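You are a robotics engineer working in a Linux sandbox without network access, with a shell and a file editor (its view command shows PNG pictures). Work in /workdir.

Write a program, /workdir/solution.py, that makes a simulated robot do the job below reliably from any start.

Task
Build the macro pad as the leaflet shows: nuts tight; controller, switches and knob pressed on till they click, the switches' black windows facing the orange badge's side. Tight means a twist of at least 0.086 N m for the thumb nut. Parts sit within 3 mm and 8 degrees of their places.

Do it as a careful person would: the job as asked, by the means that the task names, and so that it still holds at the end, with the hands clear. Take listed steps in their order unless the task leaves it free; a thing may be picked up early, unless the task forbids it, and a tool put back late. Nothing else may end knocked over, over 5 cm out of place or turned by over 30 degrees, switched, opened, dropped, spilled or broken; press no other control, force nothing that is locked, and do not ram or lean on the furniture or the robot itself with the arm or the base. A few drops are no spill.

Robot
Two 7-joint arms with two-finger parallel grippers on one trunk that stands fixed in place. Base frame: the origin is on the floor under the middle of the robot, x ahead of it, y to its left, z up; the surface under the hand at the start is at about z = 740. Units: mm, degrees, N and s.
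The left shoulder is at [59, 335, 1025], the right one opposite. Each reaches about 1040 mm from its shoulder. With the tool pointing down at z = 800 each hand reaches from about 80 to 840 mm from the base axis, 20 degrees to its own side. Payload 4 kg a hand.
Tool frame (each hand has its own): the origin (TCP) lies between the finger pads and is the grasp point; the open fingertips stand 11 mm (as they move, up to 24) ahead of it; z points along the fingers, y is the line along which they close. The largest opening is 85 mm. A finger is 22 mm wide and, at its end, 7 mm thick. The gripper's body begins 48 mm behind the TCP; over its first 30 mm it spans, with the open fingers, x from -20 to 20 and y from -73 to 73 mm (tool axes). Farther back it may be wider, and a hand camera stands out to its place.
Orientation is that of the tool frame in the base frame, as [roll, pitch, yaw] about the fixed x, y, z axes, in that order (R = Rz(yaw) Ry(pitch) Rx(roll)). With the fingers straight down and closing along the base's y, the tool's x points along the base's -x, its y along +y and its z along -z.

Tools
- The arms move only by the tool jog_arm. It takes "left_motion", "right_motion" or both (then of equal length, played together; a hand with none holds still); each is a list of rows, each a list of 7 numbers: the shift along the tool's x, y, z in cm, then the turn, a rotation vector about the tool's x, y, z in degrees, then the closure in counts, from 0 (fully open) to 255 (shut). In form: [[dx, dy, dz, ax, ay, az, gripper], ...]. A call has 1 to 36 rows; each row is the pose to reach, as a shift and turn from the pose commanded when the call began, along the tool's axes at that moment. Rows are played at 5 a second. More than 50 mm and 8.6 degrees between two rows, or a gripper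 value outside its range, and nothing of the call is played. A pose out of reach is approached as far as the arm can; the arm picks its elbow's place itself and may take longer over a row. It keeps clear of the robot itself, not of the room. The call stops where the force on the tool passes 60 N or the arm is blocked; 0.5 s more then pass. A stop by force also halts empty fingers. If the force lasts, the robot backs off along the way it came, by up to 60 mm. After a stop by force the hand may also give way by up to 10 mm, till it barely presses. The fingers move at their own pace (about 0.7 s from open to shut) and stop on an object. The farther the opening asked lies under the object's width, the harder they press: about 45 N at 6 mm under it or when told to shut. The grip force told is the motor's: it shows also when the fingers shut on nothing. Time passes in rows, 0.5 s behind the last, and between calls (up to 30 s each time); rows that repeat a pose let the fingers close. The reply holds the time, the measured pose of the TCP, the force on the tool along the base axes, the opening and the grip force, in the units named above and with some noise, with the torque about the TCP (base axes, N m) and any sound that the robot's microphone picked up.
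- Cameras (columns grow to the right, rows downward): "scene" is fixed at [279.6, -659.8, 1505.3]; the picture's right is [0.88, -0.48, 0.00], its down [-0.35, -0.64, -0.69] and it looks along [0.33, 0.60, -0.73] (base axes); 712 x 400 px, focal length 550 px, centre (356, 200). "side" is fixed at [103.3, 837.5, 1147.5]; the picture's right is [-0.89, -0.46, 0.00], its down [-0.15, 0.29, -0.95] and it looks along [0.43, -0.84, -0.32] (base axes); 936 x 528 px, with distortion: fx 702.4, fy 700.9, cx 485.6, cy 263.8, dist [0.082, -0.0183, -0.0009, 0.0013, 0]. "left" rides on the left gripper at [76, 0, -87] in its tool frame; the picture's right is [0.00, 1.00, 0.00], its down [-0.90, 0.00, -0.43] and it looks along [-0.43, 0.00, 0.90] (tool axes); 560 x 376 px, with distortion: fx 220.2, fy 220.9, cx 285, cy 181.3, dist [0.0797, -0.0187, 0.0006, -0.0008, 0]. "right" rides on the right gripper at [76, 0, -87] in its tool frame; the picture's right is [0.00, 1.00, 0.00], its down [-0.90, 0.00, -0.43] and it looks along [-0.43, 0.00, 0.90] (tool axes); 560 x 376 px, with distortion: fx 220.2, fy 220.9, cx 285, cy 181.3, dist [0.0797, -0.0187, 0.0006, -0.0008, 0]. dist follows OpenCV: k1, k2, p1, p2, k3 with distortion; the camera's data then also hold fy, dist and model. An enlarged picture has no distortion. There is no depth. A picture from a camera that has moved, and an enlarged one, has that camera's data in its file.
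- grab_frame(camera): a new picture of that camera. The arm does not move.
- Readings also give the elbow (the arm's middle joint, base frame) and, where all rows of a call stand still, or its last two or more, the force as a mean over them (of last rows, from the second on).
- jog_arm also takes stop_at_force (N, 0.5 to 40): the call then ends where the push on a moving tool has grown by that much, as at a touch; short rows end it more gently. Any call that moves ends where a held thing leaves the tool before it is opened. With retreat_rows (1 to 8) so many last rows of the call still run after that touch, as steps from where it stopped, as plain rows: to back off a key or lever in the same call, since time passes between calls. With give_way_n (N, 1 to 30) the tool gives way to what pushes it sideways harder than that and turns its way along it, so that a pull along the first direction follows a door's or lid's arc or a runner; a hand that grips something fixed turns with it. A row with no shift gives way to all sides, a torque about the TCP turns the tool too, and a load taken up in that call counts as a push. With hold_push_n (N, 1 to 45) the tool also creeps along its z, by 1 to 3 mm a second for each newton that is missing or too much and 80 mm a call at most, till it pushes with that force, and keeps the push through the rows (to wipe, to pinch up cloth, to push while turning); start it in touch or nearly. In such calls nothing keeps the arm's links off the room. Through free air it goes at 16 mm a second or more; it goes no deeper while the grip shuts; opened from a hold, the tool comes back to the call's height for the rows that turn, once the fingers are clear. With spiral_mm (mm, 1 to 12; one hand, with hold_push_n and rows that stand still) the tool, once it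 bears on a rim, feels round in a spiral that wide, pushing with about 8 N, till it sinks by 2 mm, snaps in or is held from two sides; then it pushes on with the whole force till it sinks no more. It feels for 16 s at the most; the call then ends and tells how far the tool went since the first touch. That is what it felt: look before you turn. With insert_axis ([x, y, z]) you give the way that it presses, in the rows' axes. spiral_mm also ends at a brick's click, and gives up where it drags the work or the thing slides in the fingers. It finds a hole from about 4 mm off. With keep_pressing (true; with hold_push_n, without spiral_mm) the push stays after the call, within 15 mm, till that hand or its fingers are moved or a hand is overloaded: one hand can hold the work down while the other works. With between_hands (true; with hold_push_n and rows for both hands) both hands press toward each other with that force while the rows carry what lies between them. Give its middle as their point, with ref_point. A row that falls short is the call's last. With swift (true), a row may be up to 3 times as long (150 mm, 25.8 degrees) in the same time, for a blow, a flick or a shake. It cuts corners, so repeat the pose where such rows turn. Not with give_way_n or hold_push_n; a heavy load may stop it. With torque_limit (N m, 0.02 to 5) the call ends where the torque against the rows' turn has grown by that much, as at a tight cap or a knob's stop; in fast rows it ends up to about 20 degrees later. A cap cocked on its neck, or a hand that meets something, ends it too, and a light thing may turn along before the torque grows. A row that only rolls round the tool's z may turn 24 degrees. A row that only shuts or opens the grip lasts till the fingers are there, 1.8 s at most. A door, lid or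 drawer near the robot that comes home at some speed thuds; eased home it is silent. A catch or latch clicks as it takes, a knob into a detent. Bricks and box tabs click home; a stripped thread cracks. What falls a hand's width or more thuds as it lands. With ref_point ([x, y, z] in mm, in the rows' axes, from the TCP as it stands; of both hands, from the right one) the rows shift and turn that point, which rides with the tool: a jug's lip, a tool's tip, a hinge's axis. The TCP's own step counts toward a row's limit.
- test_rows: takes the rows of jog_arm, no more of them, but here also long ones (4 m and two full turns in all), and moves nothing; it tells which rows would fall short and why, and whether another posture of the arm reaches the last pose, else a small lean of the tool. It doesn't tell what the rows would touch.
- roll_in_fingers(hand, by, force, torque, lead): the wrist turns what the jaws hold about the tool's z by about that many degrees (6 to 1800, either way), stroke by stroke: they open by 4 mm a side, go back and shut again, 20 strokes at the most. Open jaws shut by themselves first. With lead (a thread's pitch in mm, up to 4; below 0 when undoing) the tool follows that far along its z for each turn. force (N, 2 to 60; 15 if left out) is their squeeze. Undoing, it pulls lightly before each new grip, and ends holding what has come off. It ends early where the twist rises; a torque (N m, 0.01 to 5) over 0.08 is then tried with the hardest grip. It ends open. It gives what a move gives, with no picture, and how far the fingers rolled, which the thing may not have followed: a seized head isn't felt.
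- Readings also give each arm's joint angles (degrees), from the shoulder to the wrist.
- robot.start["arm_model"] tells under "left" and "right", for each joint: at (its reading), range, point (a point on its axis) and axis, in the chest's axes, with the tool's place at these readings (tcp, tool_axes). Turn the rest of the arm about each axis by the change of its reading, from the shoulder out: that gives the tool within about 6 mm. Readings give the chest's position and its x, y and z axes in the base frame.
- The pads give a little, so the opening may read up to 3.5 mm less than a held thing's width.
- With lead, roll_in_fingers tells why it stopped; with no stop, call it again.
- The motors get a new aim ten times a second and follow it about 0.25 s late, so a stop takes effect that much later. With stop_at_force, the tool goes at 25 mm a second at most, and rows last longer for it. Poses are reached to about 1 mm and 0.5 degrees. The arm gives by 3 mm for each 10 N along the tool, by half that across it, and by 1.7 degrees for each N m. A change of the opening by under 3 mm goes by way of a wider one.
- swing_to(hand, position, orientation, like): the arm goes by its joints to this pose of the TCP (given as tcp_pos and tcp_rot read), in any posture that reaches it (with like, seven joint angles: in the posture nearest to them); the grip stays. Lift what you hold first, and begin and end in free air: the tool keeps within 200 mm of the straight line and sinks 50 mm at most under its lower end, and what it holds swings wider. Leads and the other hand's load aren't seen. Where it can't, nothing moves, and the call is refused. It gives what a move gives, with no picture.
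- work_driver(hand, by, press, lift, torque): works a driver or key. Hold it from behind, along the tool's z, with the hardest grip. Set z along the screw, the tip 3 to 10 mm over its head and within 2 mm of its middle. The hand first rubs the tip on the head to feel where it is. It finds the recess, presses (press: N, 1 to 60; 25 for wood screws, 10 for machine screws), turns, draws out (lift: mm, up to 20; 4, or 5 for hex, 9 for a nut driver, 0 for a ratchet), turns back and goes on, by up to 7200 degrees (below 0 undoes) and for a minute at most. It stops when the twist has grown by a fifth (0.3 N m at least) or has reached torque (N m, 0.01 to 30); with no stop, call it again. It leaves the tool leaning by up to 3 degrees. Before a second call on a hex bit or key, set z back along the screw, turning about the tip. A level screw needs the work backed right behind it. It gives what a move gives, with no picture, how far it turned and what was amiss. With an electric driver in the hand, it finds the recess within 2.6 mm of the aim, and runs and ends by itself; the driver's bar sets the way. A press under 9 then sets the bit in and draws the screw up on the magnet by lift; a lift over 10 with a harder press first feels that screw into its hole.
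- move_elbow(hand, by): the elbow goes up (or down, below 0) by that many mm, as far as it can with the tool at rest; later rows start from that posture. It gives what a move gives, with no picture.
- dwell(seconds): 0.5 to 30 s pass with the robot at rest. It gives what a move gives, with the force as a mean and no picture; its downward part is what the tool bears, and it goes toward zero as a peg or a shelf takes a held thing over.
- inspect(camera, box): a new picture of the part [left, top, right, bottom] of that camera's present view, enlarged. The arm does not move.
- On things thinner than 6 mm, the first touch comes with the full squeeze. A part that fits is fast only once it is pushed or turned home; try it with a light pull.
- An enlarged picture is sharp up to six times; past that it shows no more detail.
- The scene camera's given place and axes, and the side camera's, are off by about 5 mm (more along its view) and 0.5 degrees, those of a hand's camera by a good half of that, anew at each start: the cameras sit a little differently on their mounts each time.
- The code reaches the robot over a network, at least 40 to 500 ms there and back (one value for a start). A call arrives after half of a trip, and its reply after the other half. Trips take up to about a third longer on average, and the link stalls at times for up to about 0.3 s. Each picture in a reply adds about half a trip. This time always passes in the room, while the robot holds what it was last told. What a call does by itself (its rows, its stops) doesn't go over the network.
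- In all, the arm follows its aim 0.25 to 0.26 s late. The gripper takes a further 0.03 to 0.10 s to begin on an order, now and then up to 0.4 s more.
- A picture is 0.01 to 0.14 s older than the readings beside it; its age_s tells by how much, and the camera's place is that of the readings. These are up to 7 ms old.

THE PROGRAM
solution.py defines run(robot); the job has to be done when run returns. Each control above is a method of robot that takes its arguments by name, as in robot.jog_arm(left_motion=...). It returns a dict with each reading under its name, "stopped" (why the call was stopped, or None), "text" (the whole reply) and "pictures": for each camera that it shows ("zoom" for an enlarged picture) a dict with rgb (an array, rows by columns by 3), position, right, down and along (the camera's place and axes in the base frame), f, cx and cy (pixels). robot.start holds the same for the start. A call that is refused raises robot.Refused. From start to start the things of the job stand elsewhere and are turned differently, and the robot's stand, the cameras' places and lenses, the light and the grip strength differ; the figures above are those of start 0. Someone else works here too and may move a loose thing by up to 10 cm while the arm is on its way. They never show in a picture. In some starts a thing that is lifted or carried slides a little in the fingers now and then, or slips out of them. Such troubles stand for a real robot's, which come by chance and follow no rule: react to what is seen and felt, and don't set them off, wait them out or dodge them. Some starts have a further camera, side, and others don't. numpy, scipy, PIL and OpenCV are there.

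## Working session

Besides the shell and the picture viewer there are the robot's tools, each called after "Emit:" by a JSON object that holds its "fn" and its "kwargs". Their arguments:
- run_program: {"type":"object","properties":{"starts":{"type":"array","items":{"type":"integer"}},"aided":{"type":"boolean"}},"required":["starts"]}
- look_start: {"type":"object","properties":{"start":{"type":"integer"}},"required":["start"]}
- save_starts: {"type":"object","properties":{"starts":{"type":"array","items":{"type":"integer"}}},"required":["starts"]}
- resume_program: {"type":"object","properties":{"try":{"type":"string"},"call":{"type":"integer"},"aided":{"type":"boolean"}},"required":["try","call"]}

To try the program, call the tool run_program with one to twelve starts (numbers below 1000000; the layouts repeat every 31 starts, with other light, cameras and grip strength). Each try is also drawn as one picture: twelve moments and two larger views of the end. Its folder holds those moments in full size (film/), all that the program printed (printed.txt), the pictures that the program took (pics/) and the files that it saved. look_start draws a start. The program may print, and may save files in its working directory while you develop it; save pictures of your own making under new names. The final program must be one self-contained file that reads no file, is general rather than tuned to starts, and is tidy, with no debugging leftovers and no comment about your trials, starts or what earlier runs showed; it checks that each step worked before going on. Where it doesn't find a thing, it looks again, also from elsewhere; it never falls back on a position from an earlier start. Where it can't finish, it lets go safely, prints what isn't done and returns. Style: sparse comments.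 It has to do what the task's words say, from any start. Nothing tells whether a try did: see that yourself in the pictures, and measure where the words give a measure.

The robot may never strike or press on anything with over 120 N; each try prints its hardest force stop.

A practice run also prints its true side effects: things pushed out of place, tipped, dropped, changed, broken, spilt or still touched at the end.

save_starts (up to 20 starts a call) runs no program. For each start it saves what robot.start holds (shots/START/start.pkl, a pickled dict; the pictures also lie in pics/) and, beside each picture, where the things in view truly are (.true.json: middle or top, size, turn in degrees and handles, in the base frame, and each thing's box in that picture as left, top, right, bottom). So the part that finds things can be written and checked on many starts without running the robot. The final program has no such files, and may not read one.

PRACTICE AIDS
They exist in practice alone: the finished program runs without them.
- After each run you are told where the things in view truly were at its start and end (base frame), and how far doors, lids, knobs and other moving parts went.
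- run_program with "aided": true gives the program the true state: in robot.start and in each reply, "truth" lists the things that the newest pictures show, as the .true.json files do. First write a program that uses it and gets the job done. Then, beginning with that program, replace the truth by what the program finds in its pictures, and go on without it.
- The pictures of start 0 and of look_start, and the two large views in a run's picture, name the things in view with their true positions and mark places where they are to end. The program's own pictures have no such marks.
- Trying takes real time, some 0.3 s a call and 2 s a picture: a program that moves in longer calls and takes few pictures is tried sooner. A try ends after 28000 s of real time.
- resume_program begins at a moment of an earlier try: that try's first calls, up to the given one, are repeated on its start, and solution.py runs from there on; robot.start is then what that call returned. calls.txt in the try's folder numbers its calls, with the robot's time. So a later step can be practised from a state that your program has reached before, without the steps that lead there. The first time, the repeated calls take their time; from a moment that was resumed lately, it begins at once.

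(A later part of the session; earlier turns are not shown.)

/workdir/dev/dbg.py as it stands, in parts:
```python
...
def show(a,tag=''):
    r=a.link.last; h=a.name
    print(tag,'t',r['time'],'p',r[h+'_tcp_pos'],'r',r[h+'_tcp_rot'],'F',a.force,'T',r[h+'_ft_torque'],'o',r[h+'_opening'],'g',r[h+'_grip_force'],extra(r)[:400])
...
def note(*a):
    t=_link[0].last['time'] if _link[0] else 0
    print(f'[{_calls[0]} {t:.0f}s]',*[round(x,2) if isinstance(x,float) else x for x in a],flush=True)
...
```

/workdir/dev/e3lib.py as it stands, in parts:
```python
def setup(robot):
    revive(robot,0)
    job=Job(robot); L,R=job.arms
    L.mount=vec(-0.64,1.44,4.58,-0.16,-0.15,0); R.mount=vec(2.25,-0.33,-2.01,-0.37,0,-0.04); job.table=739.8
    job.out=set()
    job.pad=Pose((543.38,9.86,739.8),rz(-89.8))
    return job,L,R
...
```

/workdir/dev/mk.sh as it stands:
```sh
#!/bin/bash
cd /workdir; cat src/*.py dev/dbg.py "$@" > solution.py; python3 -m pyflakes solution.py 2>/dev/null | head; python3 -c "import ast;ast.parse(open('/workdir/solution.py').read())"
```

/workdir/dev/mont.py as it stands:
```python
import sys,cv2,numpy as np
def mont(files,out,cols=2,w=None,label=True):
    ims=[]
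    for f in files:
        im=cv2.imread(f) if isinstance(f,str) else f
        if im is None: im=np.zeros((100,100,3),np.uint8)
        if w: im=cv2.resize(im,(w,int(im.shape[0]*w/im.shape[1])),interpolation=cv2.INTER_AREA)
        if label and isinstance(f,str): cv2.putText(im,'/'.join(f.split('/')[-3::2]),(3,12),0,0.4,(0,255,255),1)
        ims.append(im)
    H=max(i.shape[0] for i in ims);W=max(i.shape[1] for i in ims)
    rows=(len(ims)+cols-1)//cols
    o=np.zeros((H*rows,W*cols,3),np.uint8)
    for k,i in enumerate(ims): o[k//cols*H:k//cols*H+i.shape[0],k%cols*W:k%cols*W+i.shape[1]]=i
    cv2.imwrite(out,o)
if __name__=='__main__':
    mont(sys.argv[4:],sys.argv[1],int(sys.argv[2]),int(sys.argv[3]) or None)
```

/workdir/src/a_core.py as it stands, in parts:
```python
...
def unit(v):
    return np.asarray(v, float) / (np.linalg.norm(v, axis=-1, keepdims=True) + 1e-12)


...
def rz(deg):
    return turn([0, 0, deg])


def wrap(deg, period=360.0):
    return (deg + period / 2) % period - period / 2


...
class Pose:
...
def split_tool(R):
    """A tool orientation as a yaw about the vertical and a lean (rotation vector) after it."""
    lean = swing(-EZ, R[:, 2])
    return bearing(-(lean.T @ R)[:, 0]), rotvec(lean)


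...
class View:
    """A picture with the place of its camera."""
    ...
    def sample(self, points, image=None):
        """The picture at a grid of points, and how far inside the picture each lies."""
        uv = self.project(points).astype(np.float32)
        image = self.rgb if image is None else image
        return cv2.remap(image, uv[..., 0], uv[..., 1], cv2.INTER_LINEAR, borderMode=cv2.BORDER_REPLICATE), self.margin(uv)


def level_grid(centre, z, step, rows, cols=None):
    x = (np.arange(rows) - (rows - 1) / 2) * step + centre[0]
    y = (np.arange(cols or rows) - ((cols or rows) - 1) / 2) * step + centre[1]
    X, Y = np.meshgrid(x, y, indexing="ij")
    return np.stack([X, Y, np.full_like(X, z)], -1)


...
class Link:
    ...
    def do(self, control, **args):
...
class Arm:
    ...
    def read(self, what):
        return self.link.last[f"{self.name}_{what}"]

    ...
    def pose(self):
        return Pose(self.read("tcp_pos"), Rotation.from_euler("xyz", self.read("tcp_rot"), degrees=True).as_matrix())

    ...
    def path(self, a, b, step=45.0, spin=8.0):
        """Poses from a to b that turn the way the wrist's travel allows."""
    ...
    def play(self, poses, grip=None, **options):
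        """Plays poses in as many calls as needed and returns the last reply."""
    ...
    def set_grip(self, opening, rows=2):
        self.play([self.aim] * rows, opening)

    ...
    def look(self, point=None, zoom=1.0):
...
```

View /workdir/dev/m1.png

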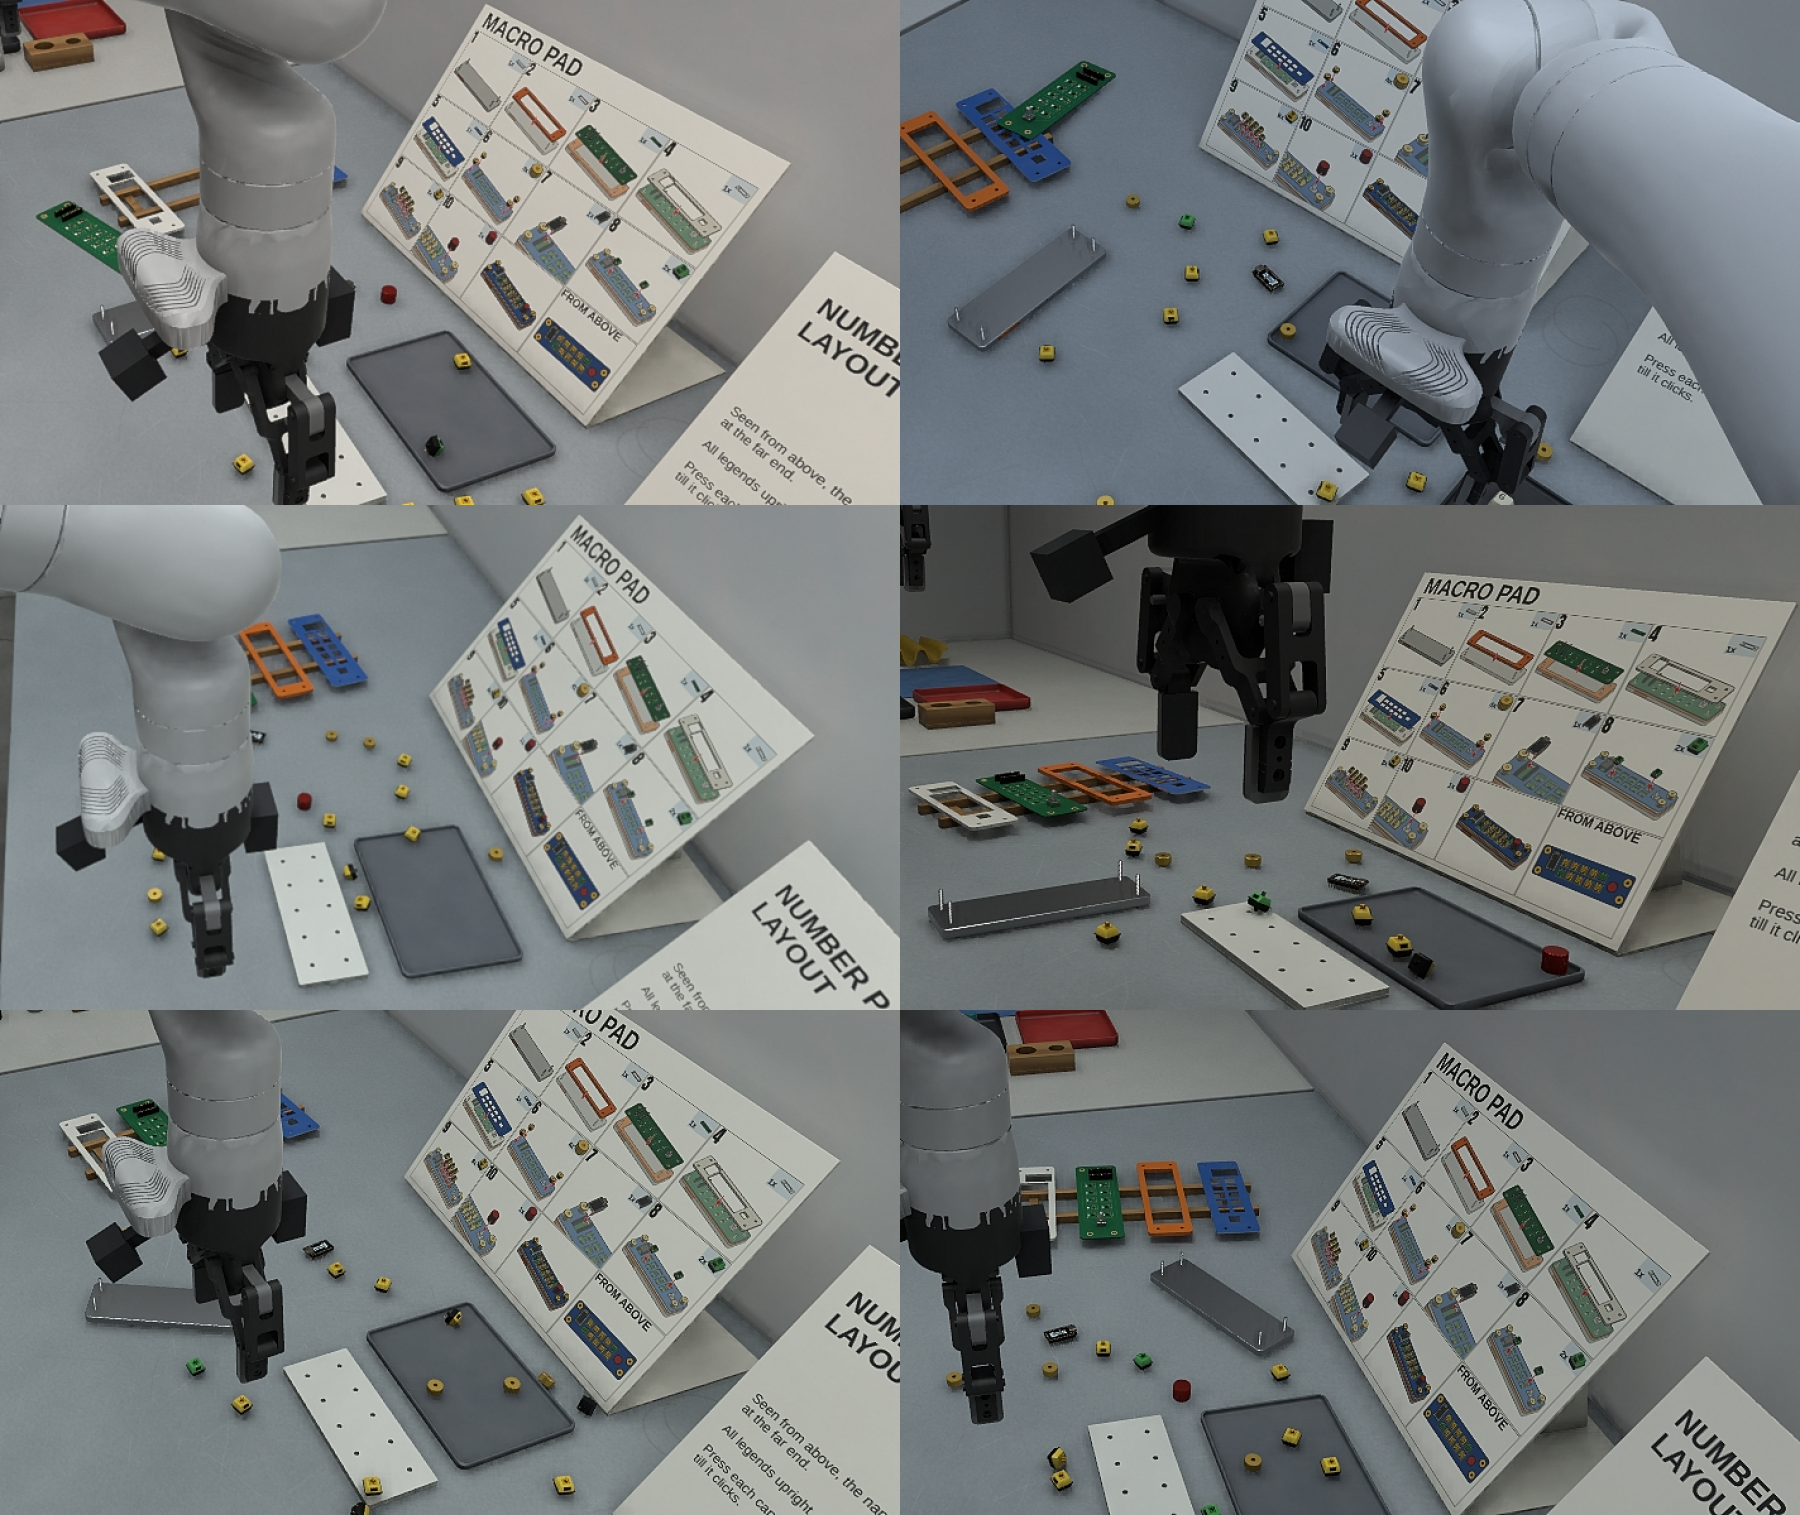

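```bash
cd /workdir/dev; cat >> env.py <<'EOF'
def old_views(s,tag):
    out=[]
    for d in pickle.load(open(f'/workdir/runs/007_start{s}/shots.pkl','rb')):
        if d['tag']==tag:
            v=View(d); v.tool=Pose(d['tcp'],d['R']); v.opening=d['opening']; v.hand=d['hand']; v.truth=d.get('truth'); out.append(v)
    return out
EOF
cat > t.py <<'EOF'
exec(open('env.py').read())
ims=[]
grid=level_grid((600,0),742,1.0,680,1100)
for s in (1,4,9,13):
    vs=old_views(s,'survey')
    best=np.full(grid.shape[:2],-1e9); M=np.zeros((*grid.shape[:2],3),np.uint8)
    for v in vs:
        im,m=v.sample(grid); w=np.where(m>0,unit(v.pos-grid)[...,2],-1e9); M[w>best]=im[w>best]; best=np.maximum(best,w)
    ims.append(M[::-1,::-1])
out(ims,cols=2,w=950)
EOF
python3 t.py
```

```text
(no output)
```

View /workdir/dev/m1.png

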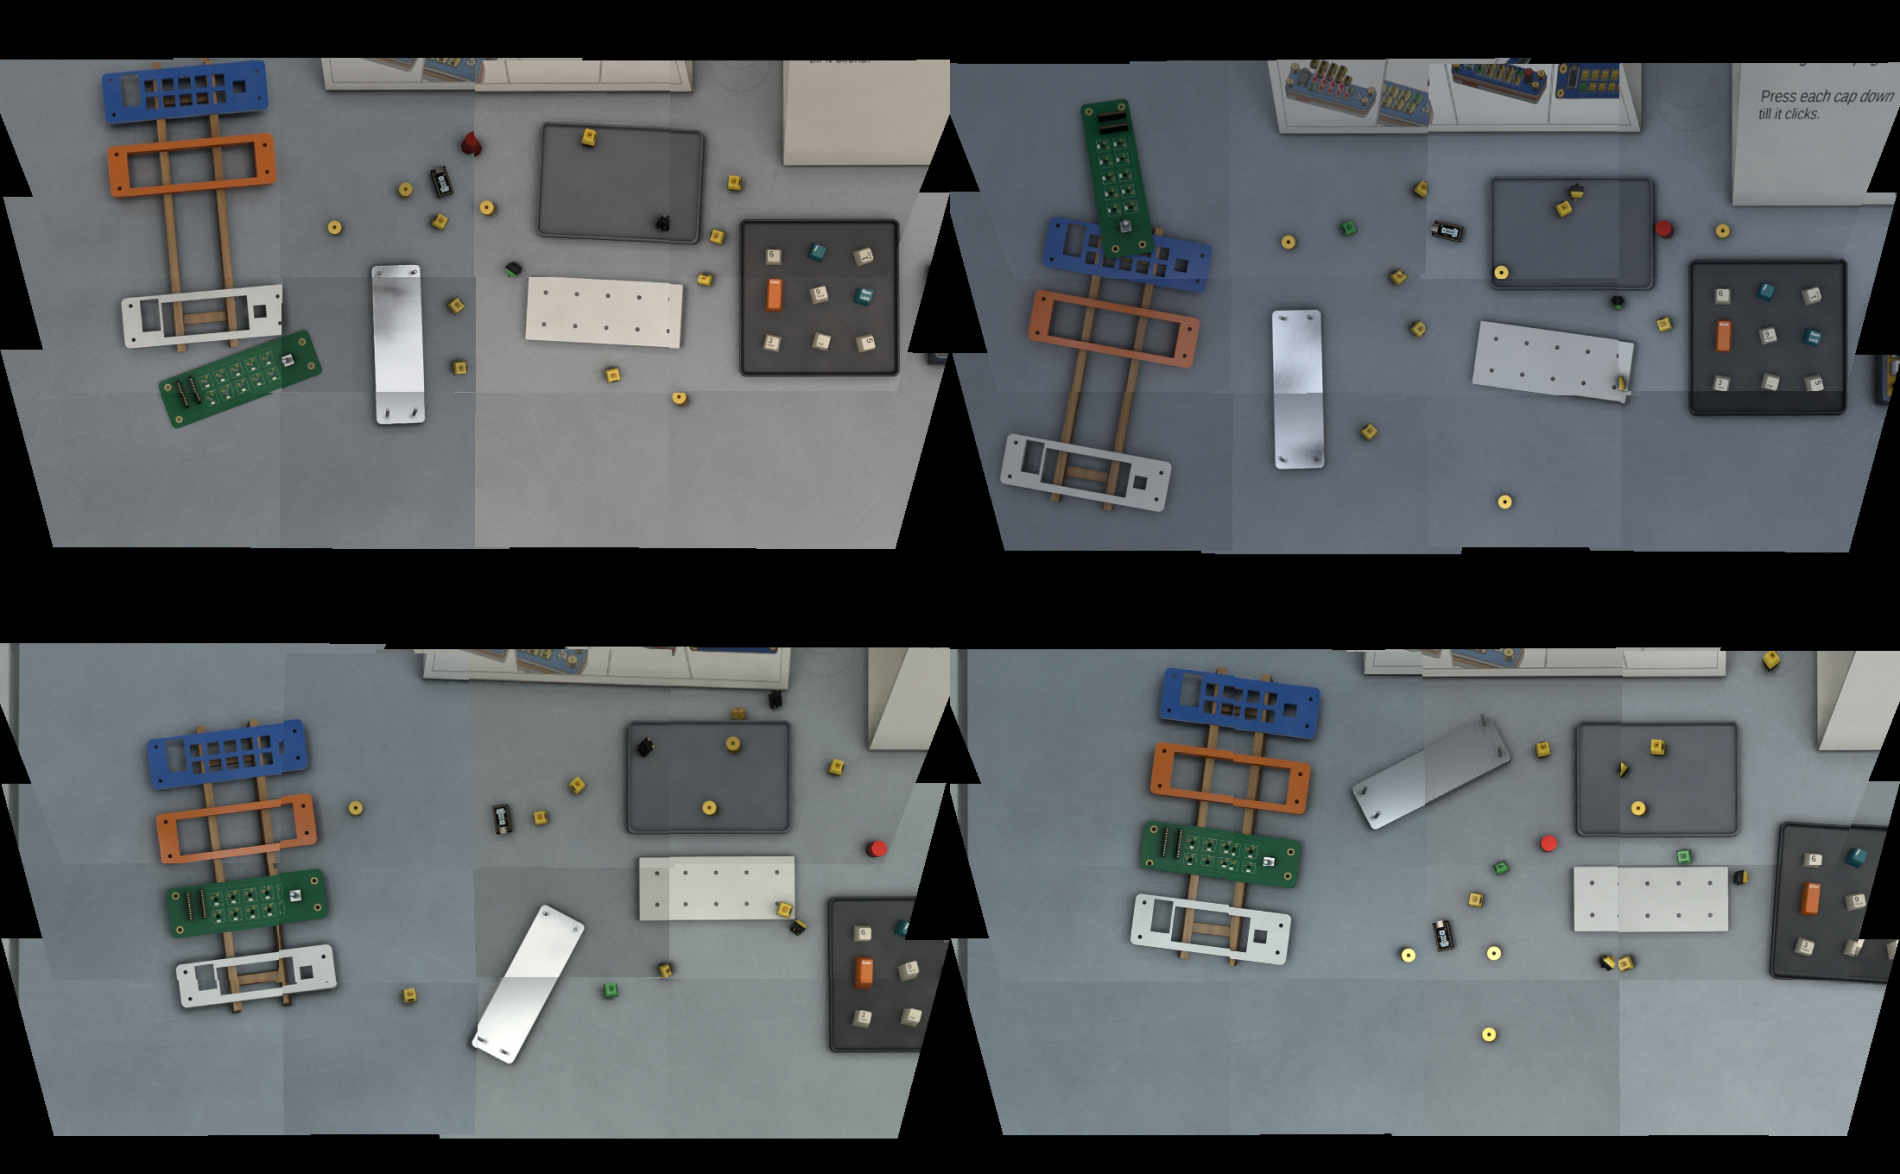

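```bash
cd /workdir
cat > dev/e4.py <<'EOF'
def run(robot):
    job,L,R=setup(robot)
    def tq():
        t=[]
        for k in range(4):
            r=job.link.do('dwell',seconds=0.5); t.append(r['right_ft_torque'][2])
        return np.mean(t)
    print(job.link.do('dwell',seconds=1.0)['text'])
    note('free',tq())
    R.set_grip(0,4); show(R); note('gripped',tq())
    a=R.aim; y0=split_tool(R.pose.R)[0]
    for d in (1,2,3,5,8,12,16,20,25,30,40,50,65,80):
        R.play(R.path(R.aim,a@Pose((0,0,0),rz(d)),spin=2)+[a@Pose((0,0,0),rz(d))])
        note(d,wrap(y0-split_tool(R.pose.R)[0]),round(tq(),3),R.force,R.pose.p)
        if d in (12,30,80): R.look(R.pose((0,0,24)),3)
    R.set_grip(26,3)
EOF
dev/mk.sh dev/e3lib.py dev/e4.py
```

```text
(no output)
```

Emit:
{"fn": "resume_program", "kwargs": {"try": "014_start0", "call": 133}}

```text
start 0: the program ran to its end; ended at 522 s after 84 calls; force stops 0; side effects: none; picture: runs/017_start0/film.png
truly, at the start (base frame, mm): steel base middle [543.0, 10.0, 754.0], turned -90.0 degrees; bottom frame middle [635.0, 303.0, 754.0], turned -78.0 degrees; pad circuit board middle [552.0, 285.0, 762.0], turned -78.0 degrees; spacer frame middle [469.0, 267.0, 754.0], turned -78.0 degrees; switch plate middle [718.0, 320.0, 753.0], turned -78.0 degrees; thumb nut middle [451.0, 21.0, 745.0], turned 120.0 degrees; thumb nut middle [390.0, -246.0, 745.0], turned 106.0 degrees; thumb nut middle [669.0, -313.0, 750.0], turned -146.0 degrees; thumb nut middle [344.0, -45.0, 745.0], turned 126.0 degrees; plug-in controller middle [626.0, -178.0, 750.0], turned 85.0 degrees; pad switch middle [630.0, -39.0, 747.0], turned -107.0 degrees; pad switch middle [640.0, 101.0, 747.0], turned -43.0 degrees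; pad switch middle [706.0, -302.0, 751.0], turned 165.0 degrees; pad switch middle [537.0, -279.0, 755.0], turned 64.0 degrees; pad switch middle [476.0, -29.0, 747.0], turned 90.0 degrees; pad switch middle [670.0, -357.0, 747.0], turned 162.0 degrees
truly, at the end (base frame, mm): steel base middle [544.0, 10.0, 754.0], turned -91.0 degrees; bottom frame middle [543.0, 11.0, 752.0], turned -91.0 degrees; pad circuit board middle [544.0, 11.0, 765.0], turned -91.0 degrees; spacer frame middle [544.0, 10.0, 758.0], turned -91.0 degrees; switch plate middle [544.0, 10.0, 761.0], turned -91.0 degrees; thumb nut middle [526.0, 93.0, 767.0], turned -36.0 degrees; thumb nut middle [390.0, -246.0, 745.0], turned 106.0 degrees; thumb nut middle [669.0, -313.0, 750.0], turned -146.0 degrees; thumb nut middle [344.0, -45.0, 745.0], turned 126.0 degrees; plug-in controller middle [626.0, -178.0, 750.0], turned 85.0 degrees; pad switch middle [630.0, -39.0, 747.0], turned -107.0 degrees; pad switch middle [640.0, 101.0, 747.0], turned -43.0 degrees; pad switch middle [706.0, -302.0, 751.0], turned 165.0 degrees; pad switch middle [537.0, -279.0, 755.0], turned 64.0 degrees; pad switch middle [476.0, -29.0, 747.0], turned 90.0 degrees; pad switch middle [670.0, -357.0, 747.0], turned 162.0 degrees
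time: 400.0
left_tcp_pos: [359.8, 442.8, 928.9]
left_tcp_rot: [-179.9, 0.2, -160.0]
left_ft_force: [0.4, 0.4, -0.5]
left_mean force: [-0.17, -0.17, 0.22]
left_ft_torque: [0.01, 0.01, -0.01]
left_opening: 85.0
left_grip_force: 0.1
left_joint angles: [-70.4, 21.7, -63.5, 117.6, 24.0, 54.6, 154.3]
left_elbow: [105.9, 475.5, 1419.6]
right_tcp_pos: [523.6, 91.9, 790.1]
right_tcp_rot: [-179.7, -0.4, -73.5]
right_ft_force: [-0.9, 1.6, 0.0]
right_mean force: [-0.08, 0.07, 0.23]
right_ft_torque: [0.01, 0.0, 0.01]
right_opening: 24.5
right_grip_force: 0.0
right_joint angles: [50.8, 57.5, 18.9, 63.1, -17.4, 61.8, -105.5]
right_elbow: [289.1, -57.1, 1249.3]
chest position: [0.0, 0.2, 1024.6]
chest axes: [[1.0, 0.0, 0.0], [0.0, 1.0, 0.0], [0.0, 0.0, 1.0]]
[5 406s] free 0.0
 t 407.7 p [523.6, 91.9, 790.1] r [-179.6, -0.4, -73.5] F [ 0.   -0.04  0.14] T [-0.02, 0.0, -0.02] o 15.7 g 45.1 
[10 413s] gripped 0.0
[15 420s] 1 0.8 0.04 [ 0.02  0.34 -0.04] [523.6  92.  790.1]
[20 427s] 2 1.8 0.05 [ 0.15 -0.06 -0.07] [523.6  92.  790.1]
[25 434s] 3 2.7 0.03 [ 0.09 -0.15 -0.01] [523.6  92.  790.1]
[30 441s] 5 4.8 0.04 [-0.13  0.19  0.36] [523.6  92.  790.1]
[35 449s] 8 7.9 0.03 [-0.16 -0.17  0.12] [523.6  92.  790.1]
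[40 456s] 12 11.7 0.05 [ 2.4  -0.98  0.18] [523.5  92.  790.1]
[46 464s] 16 15.6 0.04 [ 0.5  -0.04  0.34] [523.4  92.  790.1]
[51 471s] 20 19.8 0.04 [ 0.11 -0.13  0.17] [523.4  92.  790.1]
[56 479s] 25 24.7 0.04 [-0.03  0.14  0.21] [523.7  92.3 790. ]
[61 486s] 30 29.6 0.07 [-0.03 -0.04  0.44] [523.7  92.3 790. ]
[67 495s] 40 39.5 0.08 [-0.18 -0.18  0.47] [523.6  92.2 790. ]
[72 503s] 50 49.7 0.01 [-0.16 -0.19  0.29] [523.8  92.4 790.3]
[77 511s] 65 64.8 0.02 [0.15 0.39 0.33] [523.2  92.  790.2]
[82 520s] 80 79.7 0.01 [ 0.03  0.2  -0.15] [523.7  92.1 790.2]
```

```bash
cd /workdir; ls; ls src dev runs
```

```text
dev
pics
runs
shots
solution.py
src
start0
dev:
ba0.py
ba1.py
base.py
dbg.py
e1.py
e2.py
e3.py
e3lib.py
e4.py
env.py
m1.png
m2.png
mk.sh
mont.py
t.py
truth.py

runs:
002_start0
003_start0
004_start0
005_start0
006_start0
007_start1
007_start13
007_start4
007_start5
007_start8
007_start9
008_start0
009_start0
010_start0
011_start0
011_start10
011_start14
011_start15
012_start10
013_start0
013_start10
014_start0
015_start0
016_start0
017_start0

src:
a_core.py
b_fit.py
c_parts.py
e_hands.py
f_job.py
```

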